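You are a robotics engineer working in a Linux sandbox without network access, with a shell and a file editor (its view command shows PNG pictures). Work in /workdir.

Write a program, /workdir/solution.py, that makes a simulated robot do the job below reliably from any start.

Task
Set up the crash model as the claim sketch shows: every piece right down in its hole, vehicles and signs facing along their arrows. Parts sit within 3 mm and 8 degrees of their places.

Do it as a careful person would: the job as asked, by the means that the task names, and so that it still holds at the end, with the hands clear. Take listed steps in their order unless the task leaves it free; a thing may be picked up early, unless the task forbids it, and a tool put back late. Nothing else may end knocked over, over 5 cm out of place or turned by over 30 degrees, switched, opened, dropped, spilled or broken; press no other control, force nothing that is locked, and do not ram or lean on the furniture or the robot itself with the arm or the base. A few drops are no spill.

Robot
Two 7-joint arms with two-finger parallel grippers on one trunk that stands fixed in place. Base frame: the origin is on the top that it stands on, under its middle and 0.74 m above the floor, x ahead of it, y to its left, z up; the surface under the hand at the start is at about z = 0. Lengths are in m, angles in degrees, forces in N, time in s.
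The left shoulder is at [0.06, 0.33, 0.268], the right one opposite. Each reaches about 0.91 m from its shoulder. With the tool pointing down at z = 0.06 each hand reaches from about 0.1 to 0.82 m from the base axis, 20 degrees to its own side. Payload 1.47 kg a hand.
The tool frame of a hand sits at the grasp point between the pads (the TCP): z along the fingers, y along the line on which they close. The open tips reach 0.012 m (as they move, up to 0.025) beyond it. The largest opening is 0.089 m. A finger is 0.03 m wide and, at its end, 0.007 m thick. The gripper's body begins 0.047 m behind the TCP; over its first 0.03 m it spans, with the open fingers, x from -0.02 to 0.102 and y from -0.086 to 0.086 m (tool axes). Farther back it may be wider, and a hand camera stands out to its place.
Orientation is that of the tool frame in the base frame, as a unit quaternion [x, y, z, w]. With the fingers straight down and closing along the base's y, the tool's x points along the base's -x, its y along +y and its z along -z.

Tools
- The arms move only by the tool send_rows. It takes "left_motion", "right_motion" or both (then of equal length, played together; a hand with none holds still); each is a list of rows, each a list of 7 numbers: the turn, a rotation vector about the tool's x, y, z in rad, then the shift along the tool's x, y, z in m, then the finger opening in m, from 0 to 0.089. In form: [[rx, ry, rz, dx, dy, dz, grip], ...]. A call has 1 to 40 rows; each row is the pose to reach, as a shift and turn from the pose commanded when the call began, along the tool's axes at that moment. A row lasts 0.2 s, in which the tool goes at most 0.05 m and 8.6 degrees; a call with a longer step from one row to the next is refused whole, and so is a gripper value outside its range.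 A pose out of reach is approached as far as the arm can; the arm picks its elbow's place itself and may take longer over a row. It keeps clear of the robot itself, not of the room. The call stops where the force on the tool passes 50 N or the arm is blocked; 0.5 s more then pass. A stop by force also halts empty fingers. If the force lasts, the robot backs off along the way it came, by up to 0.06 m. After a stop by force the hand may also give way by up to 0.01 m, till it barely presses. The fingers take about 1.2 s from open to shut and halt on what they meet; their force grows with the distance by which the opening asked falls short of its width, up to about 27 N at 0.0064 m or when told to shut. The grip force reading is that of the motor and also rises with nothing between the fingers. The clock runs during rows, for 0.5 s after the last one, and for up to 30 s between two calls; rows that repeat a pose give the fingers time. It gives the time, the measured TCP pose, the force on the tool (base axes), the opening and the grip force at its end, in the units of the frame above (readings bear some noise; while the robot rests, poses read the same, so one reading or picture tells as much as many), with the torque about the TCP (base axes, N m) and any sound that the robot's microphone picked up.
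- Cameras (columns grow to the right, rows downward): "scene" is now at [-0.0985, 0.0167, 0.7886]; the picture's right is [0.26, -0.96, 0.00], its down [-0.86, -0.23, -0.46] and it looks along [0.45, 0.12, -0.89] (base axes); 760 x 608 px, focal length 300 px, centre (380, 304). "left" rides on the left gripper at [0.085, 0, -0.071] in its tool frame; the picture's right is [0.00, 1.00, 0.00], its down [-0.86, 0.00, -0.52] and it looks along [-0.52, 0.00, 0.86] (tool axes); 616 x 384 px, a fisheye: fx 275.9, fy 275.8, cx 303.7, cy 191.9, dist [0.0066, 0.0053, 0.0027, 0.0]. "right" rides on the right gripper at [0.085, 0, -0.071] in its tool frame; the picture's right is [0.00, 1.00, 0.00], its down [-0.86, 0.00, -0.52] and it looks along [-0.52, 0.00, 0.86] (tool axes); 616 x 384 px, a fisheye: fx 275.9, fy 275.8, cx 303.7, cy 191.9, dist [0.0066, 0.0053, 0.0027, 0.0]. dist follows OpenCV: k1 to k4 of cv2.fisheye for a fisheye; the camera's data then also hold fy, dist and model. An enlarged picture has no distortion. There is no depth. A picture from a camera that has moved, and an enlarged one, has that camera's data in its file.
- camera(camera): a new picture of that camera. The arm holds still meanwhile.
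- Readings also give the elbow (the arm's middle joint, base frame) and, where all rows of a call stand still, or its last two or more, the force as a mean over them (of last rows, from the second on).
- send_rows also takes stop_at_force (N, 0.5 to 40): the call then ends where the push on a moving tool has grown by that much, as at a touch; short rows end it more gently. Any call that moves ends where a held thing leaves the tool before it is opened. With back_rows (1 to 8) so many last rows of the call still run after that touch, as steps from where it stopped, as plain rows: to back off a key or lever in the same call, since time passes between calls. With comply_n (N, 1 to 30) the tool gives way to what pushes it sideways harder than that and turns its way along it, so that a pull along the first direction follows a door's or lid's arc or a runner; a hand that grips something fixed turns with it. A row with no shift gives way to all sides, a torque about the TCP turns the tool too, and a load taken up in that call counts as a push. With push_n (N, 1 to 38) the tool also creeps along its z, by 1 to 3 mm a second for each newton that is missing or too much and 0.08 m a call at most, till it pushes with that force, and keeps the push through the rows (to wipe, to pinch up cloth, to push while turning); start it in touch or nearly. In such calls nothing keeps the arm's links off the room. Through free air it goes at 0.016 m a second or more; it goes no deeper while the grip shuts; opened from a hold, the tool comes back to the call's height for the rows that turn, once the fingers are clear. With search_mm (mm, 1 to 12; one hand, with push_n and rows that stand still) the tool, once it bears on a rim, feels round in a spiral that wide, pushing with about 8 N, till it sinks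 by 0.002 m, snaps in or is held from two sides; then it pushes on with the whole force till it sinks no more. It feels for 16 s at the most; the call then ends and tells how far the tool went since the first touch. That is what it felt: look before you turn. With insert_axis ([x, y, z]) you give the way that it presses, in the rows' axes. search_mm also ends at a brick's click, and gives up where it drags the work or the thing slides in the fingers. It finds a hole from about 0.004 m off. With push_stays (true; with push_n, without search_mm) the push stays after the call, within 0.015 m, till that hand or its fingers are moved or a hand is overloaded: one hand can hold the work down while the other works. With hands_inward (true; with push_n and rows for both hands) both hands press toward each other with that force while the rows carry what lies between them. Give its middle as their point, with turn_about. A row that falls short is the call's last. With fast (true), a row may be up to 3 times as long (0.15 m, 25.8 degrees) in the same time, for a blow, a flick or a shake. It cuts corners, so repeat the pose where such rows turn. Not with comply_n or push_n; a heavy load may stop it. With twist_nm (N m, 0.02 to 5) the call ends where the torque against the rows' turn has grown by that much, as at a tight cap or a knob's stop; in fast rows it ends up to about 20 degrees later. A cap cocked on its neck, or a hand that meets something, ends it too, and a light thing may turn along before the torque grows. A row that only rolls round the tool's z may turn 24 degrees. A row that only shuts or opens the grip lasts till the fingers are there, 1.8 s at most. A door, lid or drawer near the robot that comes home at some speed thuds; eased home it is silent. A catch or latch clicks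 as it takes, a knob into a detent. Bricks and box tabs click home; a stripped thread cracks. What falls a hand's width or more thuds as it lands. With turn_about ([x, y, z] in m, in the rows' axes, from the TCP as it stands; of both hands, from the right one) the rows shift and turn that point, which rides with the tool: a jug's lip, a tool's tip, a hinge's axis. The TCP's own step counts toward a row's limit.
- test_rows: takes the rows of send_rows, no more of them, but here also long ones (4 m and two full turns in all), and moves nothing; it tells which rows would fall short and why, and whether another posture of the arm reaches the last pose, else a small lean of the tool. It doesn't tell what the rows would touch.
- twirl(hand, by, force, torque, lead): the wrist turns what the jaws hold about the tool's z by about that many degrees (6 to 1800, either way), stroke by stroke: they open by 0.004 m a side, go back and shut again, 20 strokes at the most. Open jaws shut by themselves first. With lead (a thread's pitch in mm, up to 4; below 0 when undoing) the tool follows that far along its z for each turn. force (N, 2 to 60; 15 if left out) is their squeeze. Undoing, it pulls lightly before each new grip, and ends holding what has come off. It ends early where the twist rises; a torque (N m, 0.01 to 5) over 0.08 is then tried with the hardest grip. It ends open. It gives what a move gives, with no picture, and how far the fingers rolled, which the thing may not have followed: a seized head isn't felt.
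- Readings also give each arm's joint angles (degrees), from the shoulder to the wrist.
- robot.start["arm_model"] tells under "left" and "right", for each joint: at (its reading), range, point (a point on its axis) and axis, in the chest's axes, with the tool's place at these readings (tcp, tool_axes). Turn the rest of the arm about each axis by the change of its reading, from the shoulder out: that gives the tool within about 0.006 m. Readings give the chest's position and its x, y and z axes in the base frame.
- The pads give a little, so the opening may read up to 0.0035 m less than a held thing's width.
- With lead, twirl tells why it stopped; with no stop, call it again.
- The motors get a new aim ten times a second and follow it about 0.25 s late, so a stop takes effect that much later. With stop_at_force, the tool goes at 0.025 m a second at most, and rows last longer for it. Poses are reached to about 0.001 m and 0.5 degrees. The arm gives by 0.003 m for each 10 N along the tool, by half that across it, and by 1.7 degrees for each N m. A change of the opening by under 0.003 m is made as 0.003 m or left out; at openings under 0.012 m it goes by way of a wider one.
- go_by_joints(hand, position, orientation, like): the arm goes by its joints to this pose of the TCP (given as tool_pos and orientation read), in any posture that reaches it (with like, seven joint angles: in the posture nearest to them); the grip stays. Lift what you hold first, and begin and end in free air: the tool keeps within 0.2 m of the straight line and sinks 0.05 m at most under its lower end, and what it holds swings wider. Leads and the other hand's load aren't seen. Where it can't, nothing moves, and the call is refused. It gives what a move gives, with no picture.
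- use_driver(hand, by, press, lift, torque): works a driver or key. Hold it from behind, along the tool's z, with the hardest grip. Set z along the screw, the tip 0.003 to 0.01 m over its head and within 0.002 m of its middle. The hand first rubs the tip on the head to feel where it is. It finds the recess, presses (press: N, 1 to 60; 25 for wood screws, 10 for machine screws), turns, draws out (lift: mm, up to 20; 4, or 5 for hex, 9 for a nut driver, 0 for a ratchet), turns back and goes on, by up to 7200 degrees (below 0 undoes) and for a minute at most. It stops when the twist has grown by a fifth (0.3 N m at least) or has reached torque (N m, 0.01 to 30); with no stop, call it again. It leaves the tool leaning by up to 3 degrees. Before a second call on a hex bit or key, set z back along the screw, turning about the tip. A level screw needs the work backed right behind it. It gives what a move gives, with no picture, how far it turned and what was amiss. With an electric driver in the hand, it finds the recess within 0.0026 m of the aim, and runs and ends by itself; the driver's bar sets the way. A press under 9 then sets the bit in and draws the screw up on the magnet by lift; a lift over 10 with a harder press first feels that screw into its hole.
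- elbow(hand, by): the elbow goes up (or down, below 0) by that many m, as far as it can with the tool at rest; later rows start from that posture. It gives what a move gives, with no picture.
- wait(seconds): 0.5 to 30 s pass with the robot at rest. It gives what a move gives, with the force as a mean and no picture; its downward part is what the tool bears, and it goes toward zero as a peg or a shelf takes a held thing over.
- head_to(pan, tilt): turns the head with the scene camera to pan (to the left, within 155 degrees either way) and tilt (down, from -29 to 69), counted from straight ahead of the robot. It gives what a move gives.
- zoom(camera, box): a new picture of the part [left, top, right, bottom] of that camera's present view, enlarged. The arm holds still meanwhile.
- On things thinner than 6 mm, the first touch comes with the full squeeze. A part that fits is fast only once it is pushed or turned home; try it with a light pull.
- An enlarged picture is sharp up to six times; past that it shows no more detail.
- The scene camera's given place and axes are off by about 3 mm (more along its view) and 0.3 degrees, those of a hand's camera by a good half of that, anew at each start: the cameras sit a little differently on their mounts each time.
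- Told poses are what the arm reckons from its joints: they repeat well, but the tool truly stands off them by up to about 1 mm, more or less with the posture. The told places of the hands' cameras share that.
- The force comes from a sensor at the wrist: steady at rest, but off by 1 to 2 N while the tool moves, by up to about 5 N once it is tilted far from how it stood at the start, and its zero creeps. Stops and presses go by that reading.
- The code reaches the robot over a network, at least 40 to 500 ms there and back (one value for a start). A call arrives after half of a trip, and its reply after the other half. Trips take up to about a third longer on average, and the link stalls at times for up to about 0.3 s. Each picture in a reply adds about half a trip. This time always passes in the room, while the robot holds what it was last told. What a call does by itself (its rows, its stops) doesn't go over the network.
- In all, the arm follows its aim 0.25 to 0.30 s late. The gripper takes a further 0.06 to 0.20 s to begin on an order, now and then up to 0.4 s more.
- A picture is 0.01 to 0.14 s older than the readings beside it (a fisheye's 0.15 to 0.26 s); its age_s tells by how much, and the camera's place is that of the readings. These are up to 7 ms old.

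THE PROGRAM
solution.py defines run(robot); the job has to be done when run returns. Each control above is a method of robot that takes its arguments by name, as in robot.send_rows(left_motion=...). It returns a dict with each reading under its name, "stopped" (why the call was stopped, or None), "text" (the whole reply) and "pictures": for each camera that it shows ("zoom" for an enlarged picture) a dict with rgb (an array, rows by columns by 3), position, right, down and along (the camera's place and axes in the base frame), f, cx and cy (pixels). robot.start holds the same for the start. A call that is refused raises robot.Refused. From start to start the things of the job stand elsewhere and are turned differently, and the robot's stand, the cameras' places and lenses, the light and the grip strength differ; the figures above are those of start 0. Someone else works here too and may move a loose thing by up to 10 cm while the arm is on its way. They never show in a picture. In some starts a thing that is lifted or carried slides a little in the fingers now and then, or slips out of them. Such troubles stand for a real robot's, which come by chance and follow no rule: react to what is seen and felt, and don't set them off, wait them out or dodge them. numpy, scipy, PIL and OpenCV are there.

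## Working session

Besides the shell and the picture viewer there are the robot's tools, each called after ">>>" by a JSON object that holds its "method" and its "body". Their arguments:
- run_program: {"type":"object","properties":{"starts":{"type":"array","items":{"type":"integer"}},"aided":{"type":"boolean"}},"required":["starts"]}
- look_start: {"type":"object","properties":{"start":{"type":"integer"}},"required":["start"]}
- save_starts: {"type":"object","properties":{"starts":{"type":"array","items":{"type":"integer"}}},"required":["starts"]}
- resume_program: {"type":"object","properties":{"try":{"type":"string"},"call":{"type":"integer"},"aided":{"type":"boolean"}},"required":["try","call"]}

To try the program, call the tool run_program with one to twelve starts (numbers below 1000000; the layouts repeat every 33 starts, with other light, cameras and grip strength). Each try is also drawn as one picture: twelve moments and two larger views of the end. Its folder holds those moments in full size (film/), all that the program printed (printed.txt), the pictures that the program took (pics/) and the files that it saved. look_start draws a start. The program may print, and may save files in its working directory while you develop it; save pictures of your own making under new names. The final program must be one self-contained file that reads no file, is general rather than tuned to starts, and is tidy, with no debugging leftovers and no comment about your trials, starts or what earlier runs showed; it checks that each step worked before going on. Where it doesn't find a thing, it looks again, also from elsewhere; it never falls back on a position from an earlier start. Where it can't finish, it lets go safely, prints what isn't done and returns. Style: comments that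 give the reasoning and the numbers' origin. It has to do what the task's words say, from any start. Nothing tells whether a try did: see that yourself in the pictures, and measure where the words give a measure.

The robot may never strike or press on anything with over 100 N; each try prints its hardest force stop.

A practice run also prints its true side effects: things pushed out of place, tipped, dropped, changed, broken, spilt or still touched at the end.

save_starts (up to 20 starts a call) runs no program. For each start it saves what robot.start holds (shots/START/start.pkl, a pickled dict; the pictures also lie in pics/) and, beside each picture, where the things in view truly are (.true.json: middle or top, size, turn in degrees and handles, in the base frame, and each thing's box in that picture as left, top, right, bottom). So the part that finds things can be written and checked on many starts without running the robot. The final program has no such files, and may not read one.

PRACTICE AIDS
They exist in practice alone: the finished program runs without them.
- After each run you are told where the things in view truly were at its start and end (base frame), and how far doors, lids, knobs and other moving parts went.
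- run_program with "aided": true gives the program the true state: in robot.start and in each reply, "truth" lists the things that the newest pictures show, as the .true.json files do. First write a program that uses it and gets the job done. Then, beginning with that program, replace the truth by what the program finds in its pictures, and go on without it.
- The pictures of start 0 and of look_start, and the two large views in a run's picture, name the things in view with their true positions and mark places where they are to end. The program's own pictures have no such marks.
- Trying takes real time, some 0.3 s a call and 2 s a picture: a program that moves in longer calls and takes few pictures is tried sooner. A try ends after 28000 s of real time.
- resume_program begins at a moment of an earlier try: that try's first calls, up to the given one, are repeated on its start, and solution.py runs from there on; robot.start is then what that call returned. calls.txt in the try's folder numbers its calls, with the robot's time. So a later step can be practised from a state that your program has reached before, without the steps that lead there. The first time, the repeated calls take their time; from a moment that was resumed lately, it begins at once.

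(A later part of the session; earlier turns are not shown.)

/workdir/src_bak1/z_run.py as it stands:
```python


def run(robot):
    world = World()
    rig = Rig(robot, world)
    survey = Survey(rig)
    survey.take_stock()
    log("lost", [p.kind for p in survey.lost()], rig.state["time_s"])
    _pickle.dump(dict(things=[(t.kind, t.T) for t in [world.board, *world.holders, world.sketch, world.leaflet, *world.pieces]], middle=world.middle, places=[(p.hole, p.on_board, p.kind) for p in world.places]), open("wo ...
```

```bash
cd /workdir; cat src/j_job.py src/z_run.py
```

```text
# ---------------------------------------------------------------- doing the job

MOST_TRIES = 12     # moves and failures, for each piece
PUSH = 8            # N: enough to slide a peg down its chamfer, too little to move a piece in the fingers
GIVE = 0.4 * MM     # how far the arm and its motors yield to each N
# Where to try a peg that misses its hole: along the camera's sight, which is least sure, and across.
# The chamfer finds the hole from 1.5 mm off.
TRIALS = np.array([(0, 0), (2, 0), (-2, 0), (4, 0), (-4, 0), (0, 2), (0, -2)]) * MM


class Job:
    def __init__(self, robot):
        self.world = World()
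        self.rig = Rig(robot, self.world)
        self.survey, self.planner = Survey(self.rig), Planner(self.rig)

    def work(self):
        self.survey.take_stock()
        for _ in range(4):
            while plan := self.next_plan():
                try:
                    self.move(plan)
                except Setback as setback:
                    log("SETBACK", setback)  #dbg
                    plan.piece.failures += 1
                    self.free_hands()
                    self.survey.complete()
            log("REVIEW t=%.0f" % self.rig.state["time_s"])  #dbg
            self.survey.review()
            if all(piece.place for piece in self.world.pieces):
                return
            for arm in self.rig.arms.values():        # from the parking pose, and with more room, they may be reached
                arm.ruled_out.clear()

    def next_plan(self):
        """A move for the first piece in the leaflet's order that can be moved."""
        for last_resort, piece in product((False, True), self.world.pieces):
            if piece.T is not None and not piece.place and piece.moves + piece.failures < MOST_TRIES:
                plan = self.planner.plan(piece, last_resort)
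                if plan:
                    return plan
                log("no plan for", piece.kind)  #dbg
        return None

    def move(self, plan):
        log("MOVE", describe(plan), "t=%.0f" % self.rig.state["time_s"])  #dbg
        plan = self.approach(plan)
        if plan:
            self.pick(plan)
            self.put(plan.arm, self.planner.plan)

    def free_hands(self):
        """Lays down what a hand still holds: on a free spot if it can, else straight below."""
        for arm in self.rig.arms.values():
            if arm.load:
                with suppress(Setback):
                    self.put(arm, self.planner.aside)
            if arm.load:
                piece = arm.load
                arm.line(shifted(arm.aim, -Z * piece.centre[2]), step=0.01, stop_at_force=3)
                self.let_go(arm)
                piece.lose()

    def approach(self, plan):
        """Looks at the piece from just before the grip, till the plan holds for what is seen there.

        Gives that plan, or None if the piece turns out to be in its place.
        """
        piece = plan.piece
        for _ in range(8):
            arm, tool = plan.arm, piece.T @ plan.grip
            try:
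                arm.other.park()
                arm.travel(backed(tool, STANDOFF), plan.width + 2 * TO_TAKE, then=[tool, shifted(tool, Z * 0.045)])
            except NoWay:
                log("  no way")  #dbg
                arm = None
            else:
                view = self.survey.close_up(arm, piece)
                self.survey.refit_slabs(view)
                if not self.survey.examine(piece, view):
                    self.survey.give_up_on(piece)
                    raise Setback(f"the {piece.kind} is not where it was")
                compare(self.rig, piece)  #dbg
                if piece.place:
                    return None
            plan = self.planner.plan(piece, last_resort=True)
            if plan is None:
                break
            log("  replan", describe(plan))  #dbg
            if plan.arm is arm and are_near(arm.aim, backed(piece.T @ plan.grip, STANDOFF)):
                return plan
        raise Setback(f"there is no grip on the {piece.kind}")

    def pick(self, plan):
        arm, piece = plan.arm, plan.piece
        tool, opening = piece.T @ plan.grip, plan.width + 2 * TO_TAKE
        seated = self.world.ground().seated(piece.T)
        arm.line(backed(tool, STANDOFF - 0.015), opening)
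        arrived = arm.line(tool, stop_at_force=6) or norm((arm.tool - tool)[:3, 3]) < 2.5 * MM
        if arrived:
            arm.fingers(0)
        log("  gripped", arrived, "gap %.1f of %.1f" % (arm.gap / MM, plan.width / MM), "off", (arm.tool - tool)[:3, 3] / MM)  #dbg
        if not arrived or abs(arm.gap - plan.width) > 3.5 * MM or arm.gap < 2 * MM:
            arm.fingers(opening)
            arm.line(backed(tool, STANDOFF), step=0.02)
            raise Setback(f"the {piece.kind} didn't come between the pads")
        piece.moves += 1
        # The pads centre the piece between them; along them it stays where it was.
        arm.hold(piece, shifted(inverse(plan.grip), (inverse(arm.tool) @ tool)[:3, 3] * (1, 0, 1)))
        if not arm.line(shifted(arm.aim, Z * 0.015), stop_at_force=12):
            self.ease_out(arm)
        arm.line(shifted(arm.aim, Z * 0.03), step=0.02)
        arm.check_load()
        view = self.survey.close_up(arm, piece, 0.015)
        # It rested on known ground a moment ago, so its height in the fingers is what is known best.
        yaws = np.arange(0, 90, 15) * DEG if is_round(piece.kind) and not seated else [0]
        self.measure_load(arm, view, (1.2 * MM, 0.4 * MM, 0.5 * MM), yaws)

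    def ease_out(self, arm):
        """Draws a peg straight up out of a hole, giving way sideways so that the slab isn't dragged."""
        arm.check_load()
        arm.line(shifted(arm.aim, Z * 0.014), step=0.003, comply_n=1)
        arm.aim = arm.tool

    def measure_load(self, arm, view, spread=(0.6 * MM, 0.4 * MM, 2 * MM), yaws=()):
        """Measures how the piece sits in the fingers; tells whether it has slid much.

        `spread` is the doubt along the pads, across them and in height: by default, that of sliding down.
        `yaws` are turns about its axis to try for a round piece, which only its peg gives away.
        """
        piece, before = arm.load, arm.tool @ arm.held
        self.rig.expect(view, piece)
        across = arm.tool[:3, 1]
        along = unit(np.cross(across, Z))
        axes, reaches = np.column_stack([along, across, np.cross(along, across)]), view.reaches(piece.centre, 2, 1.2, 0.6, 0.4)

        def fit(T, spread, pitch):
            prior = stiffness(spread, (DEG, pitch, DEG), axes)
            if is_round(piece.kind):        # it can roll between the pads, and tip over the line where they touch
                prior[3:, 3:] = stiffness(1, (pitch, pitch, (8 if len(yaws) else 1) * DEG), T[:3, :3])[3:, 3:]
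            return fit_edges(piece.shape, T, view, prior, reaches)

        starts = [before @ pose(turn(Z * yaw)) for yaw in (yaws if len(yaws) else [0])]
        fits = [fit(T, spread, 2 * DEG) for T in starts]
        T, share = max(fits, key=lambda fitted: fitted[1])
        if len(yaws) > 1:  #dbg
            log("    yaws", ["%.0f:%.2f" % (turn_of((inverse(before) @ f[0])[:3, :3])[2] / DEG % 90, f[1]) for f in fits])  #dbg
        if share < 0.68:
            slides = grid(np.arange(-12, 13, 2) * MM, (0,), np.arange(-20, 9, 2) * MM, (0,), np.arange(-30, 31, 6) * DEG, (0,))
            poses = nudged(T, slides @ np.kron(np.eye(2), axes.T), arm.tool[:3, 3])
            scores = view.colour_score(piece.shape, poses, round(view.reaches(piece.centre, 0.7)[0]))
            scores -= 0.1 * scores.max() * (norm(slides[:, :3] / (0.01, 1, 0.02)) + np.abs(slides[:, 4]) / (30 * DEG))
            best = max((fit(poses[k], (2 * MM, 0.5 * MM, 3 * MM), 5 * DEG) for k in np.argsort(-scores)[:40:5]), key=lambda fitted: fitted[1])
            log("    searched: %.2f -> %.2f" % (share, best[1]))  #dbg
            if best[1] > share + 0.1:
                T, share = best
        log("  in hand: share %.2f moved" % share, (T - before)[:3, 3] @ axes / MM, turn_of(T[:3, :3] @ before[:3, :3].T) @ axes / DEG)  #dbg
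        arm.hold(piece, inverse(arm.tool) @ T)
        compare(self.rig, piece)  #dbg
        return norm((T - before)[:3, 3]) > 3 * MM or norm((T - before)[:3, 2]) > 5 * DEG

    def put(self, arm, choose):
        """Carries the held piece to the place that `choose` plans for it, leaves it there and checks that."""
        piece = arm.load
        place = self.carry_over(arm, choose)
        if place.slab:
            self.insert(arm, place)
        else:
            arm.line(shifted(place.T, Z * 0.03) @ inverse(arm.held), step=0.02)
            arm.line(shifted(place.T, Z * 0.008) @ inverse(arm.held), stop_at_force=5)
            arm.line(shifted(place.T, Z * -0.003) @ inverse(arm.held), step=0.002, stop_at_force=3)
        arm.check_load()
        self.let_go(arm)
        view = self.rig.look(arm.hand, piece.centre, 750)
        self.survey.refit_slabs(view)
        if not (place.slab and self.survey.accept(piece, place, view)) and not self.survey.examine(piece, view):
            self.survey.give_up_on(piece)
            raise Setback(f"the {piece.kind} didn't stay")
        compare(self.rig, piece)  #dbg

    def carry_over(self, arm, choose):
        """Carries the held piece over a place, till the plan holds for what is seen there; gives that place."""
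        piece = arm.load
        for _ in range(8):
            plan = choose(piece)
            if plan is None:
                break
            log("  put", describe(plan))  #dbg
            place, tool = plan.place, plan.place.T @ plan.grip
            try:
                arm.other.park()
                arm.travel(shifted(tool, Z * HOVER), then=[tool, backed(tool, STANDOFF)])
            except NoWay:
                log("  no way")  #dbg
                continue
            view = self.rig.look(arm.hand, (piece.centre + place.T[:3, 3]) / 2, 450)
            slid = self.measure_load(arm, view)
            if place.slab and not self.survey.refit(place.slab, view, 8 * MM):
                self.survey.park()
                self.survey.find_furnishings([place.slab])
            elif not slid:
                return place
        raise Setback(f"there is no place for the {piece.kind}")

    def insert(self, arm, place):
        """Pushes the peg into its hole, giving way sideways. How deep it goes tells whether it is in."""
        piece, sense = arm.load, 1

        def over(height, offset=0 * Z):
            return shifted(place.T, offset + Z * (PEG_LENGTH + height)) @ inverse(arm.held)

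        arm.line(over(0.05), step=0.03)
        for trial, (along, across) in enumerate(TRIALS):
            if not arm.line(over(12 * MM), stop_at_force=6):
                break
            arm.check_load()
            view = self.rig.look(arm.hand, piece.T[:3, 3], 650)
            self.measure_load(arm, view)
            if not self.survey.refit(place.slab, view, 3 * MM):
                break
            sight = unit((piece.T[:3, 3] - view.origin) * (1, 1, 0))
            arm.line(over(3 * MM, sense * along * sight + across * np.cross(Z, sight)), stop_at_force=5)
            left = self.push(arm, place, PUSH, rock=trial > 0 and is_round(piece.kind))
            if 2 * MM < left < 7 * MM:        # past the chamfer, but it binds
                left = self.push(arm, place, 1.5 * PUSH, rock=True)
            if left < 6 * MM:        # so far in, it can't fall out, and it drops home once it is let go
                return
            if trial == 0:        # a peg that lands late is nearer to the camera than it seemed, so it fell short
                sense = 1 if left < PEG_LENGTH else -1
            self.ease_out(arm)
        arm.line(shifted(arm.aim, Z * 0.04), step=0.02)
        raise Setback(f"the {piece.kind} won't go in")

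    def push(self, arm, place, force, rock):
        """Pushes straight down, perhaps rocking about the peg, then eases off; gives the depth still to go."""
        piece = arm.load
        twists = np.array([0] * 6 + [2, 4, 6, 8, 4, 0, -2, -4, -6, -8, -4, 0, 0] if rock else [0] * 10) * DEG
        before = piece.T  #dbg
        poses = nudged(arm.aim, twists[:, None] * [0, 0, 0, 0, 0, 1 if is_round(piece.kind) else 0.4], piece.T[:3, 3])
        arm.send(poses, push_n=force, comply_n=1, insert_axis=(-arm.aim[2, :3]).tolist())
        left, pressed = (piece.T - place.T)[2, 3], arm.tool
        log("  pushed: left %.1f" % (left / MM), "drift", (piece.T - before)[:3, 3] / MM, turn_of(piece.T[:3, :3] @ before[:3, :3].T) / DEG, "force", self.rig.state[arm.hand + "_contact_force"])  #dbg
        arm.aim = shifted(pressed, -Z * force * GIVE)
        arm.line(pressed)
        log("    eased", (arm.tool - pressed)[:3, 3] / MM, self.rig.state[arm.hand + "_contact_force"])  #dbg
        arm.check_load()
        return left

    def let_go(self, arm):
        arm.load = None
        arm.fingers(arm.gap + 2 * TO_LET_GO)
        arm.line(backed(arm.aim, STANDOFF), step=0.02)


def run(robot):
    job = Job(robot)
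    try:
        job.work()
    except Setback as setback:
        print("Stopped:", setback)
    with suppress(Setback):
        job.free_hands()
        job.survey.park()
    undone = [piece.kind for piece in job.world.pieces if not piece.place]
    log("END", undone, job.rig.state["time_s"])  #dbg
    print("Not in place: " + ", ".join(undone) if undone else "The model is set up.")
```

```bash
cd /workdir; cat src/e_body.py src/f_world.py
```

```text
# ---------------------------------------------------------------- the robot's body

SIDES = {"left": 1, "right": -1}
# Links and joint ranges of the arms, as robot.start["arm_model"] tells them.
UPPER_ARM, FOREARM, HAND = np.array([[0.0525, 0, 0.293], [-0.0775, 0, 0.3425], [-0.076, 0, 0.2468]])
JOINT_LOW = np.radians([-175, -116, -175, -3, -175, -95, -175])
JOINT_HIGH = np.radians([175, 118, 175, 181, 175, 178, 175])
CAMERA = pose(np.column_stack([Y, unit([-0.856, 0, -0.517]), unit([-0.517, 0, 0.856])]), (0.085, 0, -0.071))
FULLY_OPEN = 0.0889


def shoulder(hand):
    return np.array([0.06, 0.33 * SIDES[hand], 0.268])


def about(axis, angles):
    return turn(np.multiply.outer(angles, axis))


def forward(hand, q):
    """Tool poses for rows of joint angles, and the balls (centres, radii) that enclose the arm's links."""
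    s, q = -SIDES[hand], np.asarray(q).T
    R2 = about(Z, s * q[0]) @ about(Y, q[1])
    R3 = R2 @ about(Z, s * q[2])
    R4 = R3 @ about(Y, q[3])
    R6 = R4 @ about(Z, s * q[4]) @ about(Y, q[5])
    elbow = shoulder(hand) + R3 @ UPPER_ARM
    wrist = elbow + R4 @ FOREARM
    tool = pose(R6 @ about(Z, s * q[6] + np.pi), wrist + R6 @ HAND)
    balls = [shoulder(hand) + R2 @ Z * d for d in (0.08, 0.14, 0.2)] + [elbow]
    balls += [elbow + R4 @ (FOREARM[0], 0, d) for d in np.arange(0.04, 0.31, 0.05)] + [wrist]
    balls += [carry(tool, -Z * d) for d in (0.27, 0.235, 0.2, 0.165)]
    return tool, np.stack(balls, -2)


# Radii of these balls: upper arm, elbow, forearm, wrist, and the hand's shank.
LINK_RADII = np.array([0.075] * 3 + [0.085] + [0.055] * 6 + [0.07] + [0.045] * 4)
BEYOND_ELBOW = np.s_[4:]


def arm_postures(hand, T):
    """All joint angles that reach a tool pose, with the last joint in steps of 3 degrees.

    That joint fixes the wrist's place, its distance the elbow's bend, and the wrist's cross axis,
    which stands square to the forearm, the plane of the arm.
    """
    s = -SIDES[hand]
    q7 = np.radians(np.arange(-171, 172, 3))
    R6 = T[:3, :3] @ about(Z, -s * q7 - np.pi)
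    span = T[:3, 3] - R6 @ HAND - shoulder(hand)
    bend = (norm(span) ** 2 - UPPER_ARM @ UPPER_ARM - FOREARM @ FOREARM) / (2 * norm(UPPER_ARM) * norm(FOREARM))
    q4 = np.arccos(np.clip(bend, -1, 1)) + np.arctan2(*UPPER_ARM[::2]) - np.arctan2(*FOREARM[::2])
    E = about(Y, q4)
    own, line, cross_axis = unit(UPPER_ARM + E @ FOREARM), unit(span), R6[:, :, 1]
    own_side = np.cross(Y, own)
    along = (cross_axis * line).sum(1)
    square = cross_axis - along[:, None] * line
    cosine = -(E[:, :, 2] * own).sum(1) * along / ((E[:, :, 2] * own_side).sum(1) * norm(square) + 1e-12)
    possible = (np.abs(bend) < 0.98) & (np.abs(cosine) < 1)
    found = []
    for swing, lean in product((1, -1), repeat=2):
        sine = swing * np.sqrt(np.maximum(1 - cosine ** 2, 0))
        side = cosine[:, None] * unit(square) + sine[:, None] * np.cross(line, unit(square))
        R3 = np.stack([side, np.cross(line, side), line], 2) @ np.stack([own_side, 0 * own + Y, own], 1)
        M = np.swapaxes(R3 @ E, 1, 2) @ R6
        found.append(np.column_stack([
            s * np.arctan2(lean * R3[:, 1, 2], lean * R3[:, 0, 2]), lean * np.arccos(np.clip(R3[:, 2, 2], -1, 1)),
            s * np.arctan2(lean * R3[:, 2, 1], -lean * R3[:, 2, 0]), q4,
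            s * np.arctan2(-M[:, 0, 1], M[:, 1, 1]), np.arctan2(-M[:, 2, 0], M[:, 2, 2]), q7])[possible])
    q = np.vstack(found)
    return q[((q > JOINT_LOW + 6 * DEG) & (q < JOINT_HIGH - 6 * DEG)).all(1)]


def fingertip(opening):
    """How far the tips reach beyond the TCP: the fingers swing on 55 mm links."""
    return np.sqrt(0.055 ** 2 - (0.035465 - (FULLY_OPEN - opening) / 2) ** 2) - 0.03004


PAD_WIDTH, PAD_LENGTH, PAD_CORNER = 30 * MM, 39 * MM, 4 * MM


def finger_parts(opening):
    """Pads first, then their links (mm, tool frame), as measured from pictures."""
    y, tip = opening / 2 / MM, fingertip(opening) / MM
    pad = np.vstack([lathe((4, 0), sides=12)[:, :2] + (x, tip - 4) for x in (-11, 11)] + [grid((-15, 15), (tip - 39,))])

    def link(half, *joints):
        discs = np.vstack([lathe((r, 0), sides=8)[:, :2] + (at_y, at_z) for at_y, at_z, r in joints])
        return prism(discs, (-half, half))[:, [1, 0, 2]]

    root, knee, knuckle = (y + 11, tip - 46, 8), (y + 25, tip - 61, 7), (0.73 * y + 47, tip - 80, 7)
    finger = [prism(pad, (y, y + 7)), box((-8, 8), (y + 7, y + 13), (tip - 48, tip - 10)), link(8, root, knee),
              link(7, knee, knuckle), link(14, root, (20, -72, 8)), link(7, knuckle, (35, -85, 8))]
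    return [("black", part * (1, side, 1)) for part in finger for side in (1, -1)]


HAND_PARTS = [("white", np.vstack([box((-22, 22), (-50, 50), (-47,)), box((-33, 33), (-50, 50), (-110,)), lathe((38, -150))])),
              ("black", box((-55, -30), (-15, 15), (-120, -80))), ("black", box((70, 102), (-22, 22), (-100, -65))),
              ("black", np.vstack([box((30, 40), (-15, 15), (-130, -115)), box((80, 90), (-15, 15), (-105, -90))]))]


@lru_cache(None)
def gripper_shape(opening_mm, with_camera):
    return Shape(finger_parts(opening_mm * MM) + HAND_PARTS[:4 if with_camera else 1])


@lru_cache(None)
def gripper_balls(opening_mm, fine):
    """Points on the gripper's edges and faces (or just its corners), and the room that each is to have."""
    points, room = [], []
    for k, solid in enumerate(gripper_shape(opening_mm, True).solids):
        pitch, margin = (4 * MM, 0) if k < 4 else (9 * MM, 2 * MM) if k < 12 else (11 * MM, 6 * MM)
        skin = solid.corners
        if fine:
            inner = grid(*(np.linspace(a, b, int((b - a) / pitch) + 2) for a, b in zip(skin.min(0), skin.max(0))))
            depth = (inner @ solid.planes[:, :3].T + solid.planes[:, 3]).max(1)
            skin = np.vstack([skin, solid.edge_points(pitch)[:, :3], inner[(depth < 1e-5) & (depth > -pitch / 2)]])
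        skin = skin[np.unique(np.round(skin / (0.6 * pitch if k > 1 else MM)), axis=0, return_index=True)[1]]
        points.append(skin)
        room.append(np.full(len(skin), margin))
    return np.vstack(points), np.concatenate(room)


def arm_shape(balls):
    """The arm's links as white solids, for what they hide in a picture."""
    skins = (balls[:, None] + 1.1 * LINK_RADII[:, None, None] * sphere(20)) / MM
    return Shape([("white", skins[list(link)].reshape(-1, 3)) for link in ((0, 2), (2, 3), (3, 4), (4, 9), (10, 11), (11, 14))])


# The arms' pedestals and the head's mast, which leans back to the scene camera.
PEDESTALS = [("white", lathe(*rings) + (60, y, 0)) for y in (330, -330)
             for rings in (((64, 0), (64, 12)), ((47, 0), (47, 170)), ((75, 170), (85, 270), (60, 335)))]
MAST = [("grey", lathe((56, 0), (56, 12))), ("black", box((-35, 65), (-32, 32), (0, 90))),
        ("grey", np.vstack([box((-30, 30), (-25, 25), (60,)), box((-170, -110), (-25, 25), (680,))]))]
TRUNK = Shape(PEDESTALS + MAST)


# ---------------------------------------------------------------- what stands where

# The pieces, in the order of the leaflet's steps.
KIT = ["car", "pickup", "van", "bus", "marker", "hydrant", "barrel", "barrel",
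       "stop sign", "stop sign", "speed sign", "school sign", "tree", "tree", "lamp"]


class Thing:
    """A shape with its pose, which is None while the thing is lost."""

    def __init__(self, kind, shape, T=None):
        self.kind, self.shape, self.T = kind, shape, T
        self.measured = False       # by a hand camera, from close by, leaving no doubt of kind and heading
        self.place = None           # the Place that it has been checked to sit in
        self.moves, self.failures = 0, 0

    @property
    def centre(self):
        return carry(self.T, self.shape.centre)

    def lose(self):
        self.T, self.measured, self.place = None, False, None


class Place:
    """A piece's pose in a hole of a slab or, with no slab, on level ground. `kind` is what the sketch wants there."""

    def __init__(self, slab, local, kind=None):
        self.slab, self.local, self.kind = slab, local, kind
        self.drawn = self       # the sketch's own place, of which this may be another heading

    @property
    def T(self):
        return self.slab.T @ self.local if self.slab else self.local

    def headings(self, any_way):
        places = [Place(self.slab, self.local @ quarter, self.kind) for quarter in QUARTER_TURNS[:4 if any_way else 1]]
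        for place in places:
            place.drawn = self
        return places


def holes_of(slab):
    return HOLE_POSES if slab.kind == "board" else pose(position=HOLDER_HOLES * MM)


class Block:
    """An obstacle: a box with its upright edges rounded by `disc`, grown all round by `ball`."""

    def __init__(self, T, half, disc=0.0, ball=0.0):
        self.T, self.half, self.disc, self.ball = T, np.array(half, float), disc, ball
        extent = np.abs(T[:3, :3]) @ self.half + ball
        self.bounds = np.concatenate([T[:3, 3] - extent, -T[:3, 3] - extent])

    def distance(self, points):
        """From points, given as three rows."""
        local = np.float32(self.T[:3, :3].T) @ points - np.float32(self.T[:3, 3] @ self.T[:3, :3])[:, None]
        x, y, z = np.abs(local) - np.float32(self.half - (self.disc, self.disc, 0))[:, None]
        side = np.sqrt(np.maximum(x, 0) ** 2 + np.maximum(y, 0) ** 2) + np.minimum(np.maximum(x, y), 0) - np.float32(self.disc)
        outside = np.sqrt(np.maximum(side, 0) ** 2 + np.maximum(z, 0) ** 2)
        return outside + np.minimum(np.maximum(side, z), 0) - np.float32(self.ball)


def rod(a, b, radius):
    a, b = np.asarray(a, float), np.asarray(b, float)
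    return Block(pose(frame_along(unit(b - a)), (a + b) / 2), (0, 0, norm(b - a) / 2), ball=radius)


@lru_cache(None)
def blocks_of(shape):
    """A thing's first three solids and its largest ones, each as a box or a cylinder."""
    if shape in (SKETCH, LEAFLET):
        return [Block(SHEET @ pose(position=(0, 0.148, -0.05)), (0.21, 0.15, 0.05))]
    blocks = []
    for k, solid in enumerate(shape.solids):
        low, high = solid.corners.min(0), solid.corners.max(0)
        half = (high - low) / 2
        if half.min() > MM and (k < 3 or (len(shape.solids) < 8 and solid.hull.volume > 2e-7)):
            radius = norm((solid.corners - (low + high) / 2)[:, :2]).max()
            is_disc = radius < 1.05 * half[:2].min()
            blocks.append(Block(pose(position=(low + high) / 2), half, half[:2].min() * is_disc))
    return blocks


def clearance(blocks, points, radii=0.0, enough=0.03):
    """Least distance (up to `enough`) from each set of balls (..., n, 3) to some obstacles."""
    least = np.full(points.shape[:-2], enough)
    if not points.size or not blocks:
        return least
    sets = np.ascontiguousarray(points.reshape(-1, *points.shape[-2:]).T, np.float32)
    radii = np.broadcast_to(radii, points.shape[-2])[:, None]
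    reach = np.vstack([sets.max(2), -sets.min(2)]) + radii.T + enough
    near = (np.array([block.bounds for block in blocks])[:, :, None] < reach).all(1)        # only these can matter
    for k in np.flatnonzero(near.any(1)):
        distance = blocks[k].distance(sets[:, near[k]].reshape(3, -1)).reshape(-1, sets.shape[2])
        least = np.minimum(least, (distance - radii[near[k]]).min(0).reshape(least.shape))
    return least


TRUNK_BLOCKS = [Block(pose(position=(0, 0, 0.006)), (0.056, 0.056, 0.006), 0.056),
                Block(pose(position=(0.015, 0, 0.045)), (0.05, 0.032, 0.045)), rod((0, 0, 0.06), (-0.14, 0, 0.68), 0.04)]
for _hand in SIDES:
    TRUNK_BLOCKS += [Block(pose(position=shoulder(_hand) * (1, 1, 0) + Z * z), (r, r, h), r)
                     for r, z, h in ((0.064, 0.006, 0.006), (0.05, 0.09, 0.09), (0.08, 0.25, 0.08))]
    TRUNK_BLOCKS.append(Block(pose(position=(-0.005, shoulder(_hand)[1], 0.04)), (0.03, 0.03, 0.04)))        # its plugs


class World:
    def __init__(self):
        self.board = Thing("board", BOARD)
        self.holders = [Thing("holder", HOLDER), Thing("holder", HOLDER)]
        self.sketch, self.leaflet = Thing("sketch", SKETCH), Thing("leaflet", LEAFLET)
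        self.pieces = [Thing(kind, SHAPES[kind]) for kind in KIT]
        self.places = []
        self.middle = 0.0       # y of the desk's middle

    def known(self, but=()):
        things = [self.board, *self.holders, self.sketch, self.leaflet, *self.pieces]
        return [thing for thing in things if thing.T is not None and thing not in but]

    def slabs(self):
        return [slab for slab in (self.board, *self.holders) if slab.T is not None]

    def ground(self, but=None):
        return Ground([(slab.shape, slab.T) for slab in self.slabs() if slab is not but])

    def slab_under(self, point):
        return next((slab for slab in self.slabs() if Ground([(slab.shape, slab.T)]).height(point[None])[0] > 0), None)

    def free_places(self, kind):
        taken = [piece.place for piece in self.pieces]
        return [place for place in self.places if place.kind == kind and place not in taken]

    def on_desk(self, points):
        """Which points are over the part of the desk that lies before the stands."""
        inside = (points[:, 0] > -0.05) & (points[:, 0] < 0.64) & (np.abs(points[:, 1] - self.middle) < 0.62)
        inside &= clearance(TRUNK_BLOCKS, points[:, None]) > 4 * MM
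        for stand in (self.sketch, self.leaflet):
            if stand.T is not None:
                local = carry(inverse(stand.T), points)
                inside &= (np.abs(local[:, 0]) > 0.225) | (local[:, 1] < 0.55 * local[:, 2])
        return inside

    def obstacles(self, but=()):
        """The things on the desk, the desk, the counter to its right, and what stands behind it."""
        edge = self.middle - 0.6
        room = [((0, 0, -1), (2, 2, 1)), ((1.8, 0, 0), (1, 2, 1)), ((0, edge - 1, 0), (2, 1, 0.17)),
                ((0, edge - 1.08, 0), (2, 1, 0.36))]
        return [Block(pose(position=middle), half) for middle, half in room] + self.blocks(self.known(but))

    def blocks(self, things, but=None):
        """Things as obstacles; a piece not yet seen from close by is given 3 mm more."""
        return [Block(thing.T @ part.T, part.half, part.disc, 3 * MM * (thing in self.pieces and not thing.measured))
                for thing in things if thing.T is not None and thing is not but for part in blocks_of(thing.shape)]

    def shift(self, slab, T):
        """Gives a slab a new pose; what stands on it goes along."""
        for piece in self.pieces:
            if piece.T is not None and self.slab_under(piece.centre) is slab:
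                piece.T = T @ inverse(slab.T) @ piece.T
        slab.T = T


def flat_pose(thing, x, y, yaw):
    height = {"board": BOARD_TOP, "holder": HOLDER_TOP}.get(thing.kind, 0.0)
    return pose(about(Z, yaw), np.stack(np.broadcast_arrays(x, y, height), -1))


def fit_flat(view, thing, T, reaches, doubt=0.02):
    """Fits the board, a holder or a stand, which all stand level, to its edges."""
    level = flat_pose(thing, *T[:2, 3], yaw_of(T))
    prior = stiffness([doubt, doubt, doubt / 10], [0.3 * DEG, 0.3 * DEG, doubt / 0.25])
    return fit_edges(thing.shape, T, view, prior, reaches, level)


def find_flat(view, thing, ground):
    """Searches the free desk for the board, a holder or a stand; gives a pose and its edge share."""
    shape = LEAFLET_AND_DESK if thing.kind == "leaflet" else thing.shape
    if thing.kind in ("board", "holder"):
        xs, yaws = np.arange(0.1, 0.55, 0.025), np.arange(0, 360, 10)
    else:        # a stand faces the robot from the back of the desk
        xs, yaws = np.arange(0.36, 0.7, 0.02), np.arange(-120, -59, 6)
    poses = flat_pose(thing, *grid(xs, np.arange(-0.7, 0.71, 0.025), yaws * DEG).T)
    pixels, _ = view.project(poses[:, :3, 3])
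    in_view = (np.abs(pixels / view.size - 0.5) < 0.7).all(1)
    poses = poses[in_view & (ground.height(poses[:, :3, 3], -0.06 * (thing.kind == "holder")) == 0)]
    if not len(poses):
        return None, 0.0
    px = MM * view.f / np.median(norm(poses[:, :3, 3] - view.origin))

    def score(poses, mm):
        if thing.kind == "holder":
            return view.holder_score(poses, 3 * mm * MM)
        return view.colour_score(shape, poses, round(mm * px))

    scores, fits = score(poses, 6), []
    for _ in range(6):
        T = poses[np.argmax(scores)]
        scores[(norm(poses[:, :3, 3] - T[:3, 3]) < 0.04) & (angle_between(poses, T) < 20 * DEG)] = -np.inf
        T, _ = climb(partial(score, mm=2), shape, T, [0.012, 0.012, 0], [0, 0, 4 * DEG], rounds=4)
        T, share = fit_flat(view, thing, T, [int(np.clip(mm * px, 3, 24)) for mm in (14, 8, 4, 2)])
        fits.append((share ** 2 * score(T[None], 2)[0], T, share))
    return max(fits, key=lambda fit: fit[0])[1:]


def colour_cast(view, board_pose):
    """Gains that even out a camera's colour cast and brightness, from the board's greys; None if too few show."""
    points = grid(np.arange(-175, 176, 5.0), np.arange(-130, 131, 5.0), (0,)) * MM
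    paint = BOARD.colours[BOARD.cast(points + Z * 0.01, -Z)[1]]
    seen, shows = view.sample(carry(board_pose, points))
    usable = shows & np.isin(paint, [COLOUR_INDEX[name] for name in ("road", "paving", "white")]) & (seen.max(1) < 235)
    if usable.sum() < 100:
        return None
    ratios = np.log(np.array(list(COLOURS.values()))[paint[usable]] / (seen[usable] + 1))
    brightness = np.percentile(ratios.mean(1), 65)        # glare brightens a part of the board
    return np.exp(np.median(ratios - ratios.mean(1, keepdims=True), 0) + np.clip(brightness, -0.25, 0.25))


def read_sketch(view, T, board):
    """The places that the sketch shows, or None if any symbol or arrow is in doubt.

    Each symbol is tried on each hole in each heading. Its merit is by how much it matches the
    picture better than the bare map does; the kit is then matched to the holes as a whole.
    """
    palette, plain = np.array(list(COLOURS.values()), float), Shape(printed(street_map(*MAP_COLOURS)))

    def bare(points):
        return palette[np.minimum(plain.colours[plain.cast(points + Z * 0.01, -Z)[1]], UNKNOWN - 1)]

    everywhere = grid(np.arange(-175, 176, 5.0), np.arange(-130, 131, 5.0), (0,)) * MM
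    seen, shows = view.sample(carry(T @ MAP, everywhere))
    if shows.mean() < 0.9:
        return None
    gain = np.median(bare(everywhere)[shows] / (seen[shows] + 1), 0)
    merits, matches = {}, {}
    for kind in set(KIT):
        points, colours = symbol(kind)
        on_map = carry(HOLE_POSES[:, None] @ QUARTER_TURNS, points).reshape(-1, 3)
        seen = gain * np.vstack([view.sample(carry(T @ MAP, part))[0] for part in np.array_split(on_map, 10)])
        drawn = np.minimum(norm(seen.reshape(len(HOLES), 4, -1, 3) - palette[colours]), 90)
        blank = np.minimum(norm(seen - bare(on_map)), 90).reshape(drawn.shape)
        merits[kind], matches[kind] = (blank - drawn).sum(2), (drawn < 60).mean(2)
    places = []
    for k, hole in zip(*linear_sum_assignment([merits[kind].max(1) for kind in KIT], maximize=True)):
        kind = KIT[k]
        order = np.argsort(-merits[kind][hole])
        lead = merits[kind][hole, order[0]] - merits[kind][hole, order[1]]
        log("read", kind, HOLES[hole], order[0], "match %.2f lead %.0f" % (matches[kind][hole, order[0]], lead))  #dbg
        if matches[kind][hole, order[0]] < 0.5 or (not is_round(kind) and lead < 1500):        # an arrow's head gives 5000
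            return None
        places.append(Place(board, HOLE_POSES[hole] @ QUARTER_TURNS[order[0]], kind))
    return places


def printed_side(view, T):
    """1 if a sign's lettering is where this pose has it, -1 if it is on the other side, 0 if that doesn't show."""
    towards = unit(carry(inverse(T), view.origin) - Z * 52 * MM)[0]
    face = grid((2.6 * np.sign(towards),), np.arange(-7, 7.1, 0.5), np.arange(48, 56.1, 0.5)) * MM
    colours, shows = view.sample(carry(T, face))
    if abs(towards) < 0.25 or shows.mean() < 0.9:
        return 0
    brightness, plane = np.log(colours[:, 1] + 12), np.column_stack([face[:, 1:], np.ones(len(face))])
    rough = np.std(brightness - plane @ np.linalg.lstsq(plane, brightness, rcond=None)[0])
    view.rough = rough  #dbg
    return int(np.sign(towards)) * (int(rough > 0.06) - int(rough < 0.035))        # grain alone gives about 0.015


class Sighting:
    """A pose in which a kind of piece may show in a view, fitted to the edges there."""

    def __init__(self, view, kind, ground, T):
        self.view, self.kind = view, kind
        self.T, self.share = settle(view, kind, ground, T)
        self.plain = kind not in SIGNS        # whether the view leaves no doubt which way it faces
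        if kind in SIGNS:
            front = printed_side(view, self.T)
            self.plain = front != 0
            if front < 0:
                self.T, self.share = settle(view, kind, ground, self.T @ HALF_TURN)
        self.centre = carry(self.T, SHAPES[kind].centre)
        self.gap = ground.gap_below(SHAPES[kind])(self.T)[0]
        self.weigh()

    def weigh(self):
        """Trust runs from 0 to 1: the edges must fit, the colours agree, and the piece rest on something.

        Of two rivals for the same pixels, the one that explains more of them has the higher merit.
        """
        evidence, area = evidence_for(self.view, self.kind, self.T)
        colours = np.clip(0.2 + 0.7 * evidence + 3 * max(self.share - 0.7, 0), 0, 1)        # glare spoils colours, not edges
        self.trust = self.share * colours / (1 + (self.gap / (9 * MM)) ** 4)
        self.merit = self.trust ** 2 * max(evidence + 0.5, 0.1) * area


def drawn_to_colours(view, kind, T, shift=4 * MM, spin=6 * DEG):
    """A pose moved to where the piece's colours are; they reach farther than its edges do."""
    px = view.f / norm(T[:3, 3] - view.origin)
    for scale in (1, 0.4):
        score = partial(view.colour_score, SHAPES[kind], blur=round(0.35 * shift * scale * px))
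        T = climb(score, SHAPES[kind], T, scale * shift * np.array([1, 1, 0.2]), scale * spin)[0]
    return T


def polished(sighting, ground):
    """Tries again from near a sighting that fits only in part, as when windows are matched one too far along."""
    view, kind = sighting.view, sighting.kind
    for _ in range(3):
        if not 0.25 < sighting.share < 0.8:
            break
        steps = [step * MM * X for step in (-10, -4, 4, 10) * (kind in VEHICLES)] + [0 * X]
        starts = [drawn_to_colours(view, kind, sighting.T)] + [sighting.T @ pose(position=step) for step in steps]
        best = max((Sighting(view, kind, ground, T) for T in starts), key=lambda other: other.merit)
        if best.merit < 1.05 * sighting.merit:
            break
        sighting = best
    return sighting


def with_rivals(sighting, ground):
    """A sighting and, for a vehicle, the half-turned poses that have much the same outline."""
    kind, rivals = sighting.kind, []
    if kind in VEHICLES and sighting.trust > 0.25:
        for axis in sighting.T[:3, :3].T:
            T = nudged(sighting.T, np.concatenate([0 * axis, np.pi * axis]), sighting.centre)
            rivals.append(Sighting(sighting.view, kind, ground, shifted(T, -Z * ground.gap_below(SHAPES[kind])(T)[0])))
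        rivals.append(polished(max(rivals, key=lambda rival: rival.merit), ground))
    return [polished(sighting, ground) if sighting.trust > 0.25 else sighting, *rivals]


def sightings(view, kind, ground, allowed, any_way=False, count=4):
    found = []
    for pixel in peaks(view, kind, allowed, count):
        options = guesses(view, kind, ground, pixel, any_way, 5 if any_way else 4)
        fitted = [Sighting(view, kind, ground, T) for T, score in options
                  if score > 0.5 * options[0][1] and evidence_for(view, kind, T)[0] > 0.25]
        if fitted:
            found += with_rivals(max(fitted, key=lambda sighting: sighting.merit), ground) + fitted
    return [sighting for sighting in found if allowed(sighting.centre[None])[0]]


def evidence_for(view, kind, T):
    """The mean colour evidence over the area within a piece's outline (what is hidden gives none), and that area."""
    shape = SHAPES[kind]
    centre = carry(T, shape.centre)
    area = shape.aspect(int(np.argmax(DIRECTIONS @ (T[:3, :3].T @ (view.origin - centre)))))[2]
    return view.colour_score(shape, T[None])[0] / (area * (view.f / view.project(centre)[1]) ** 2), area
```

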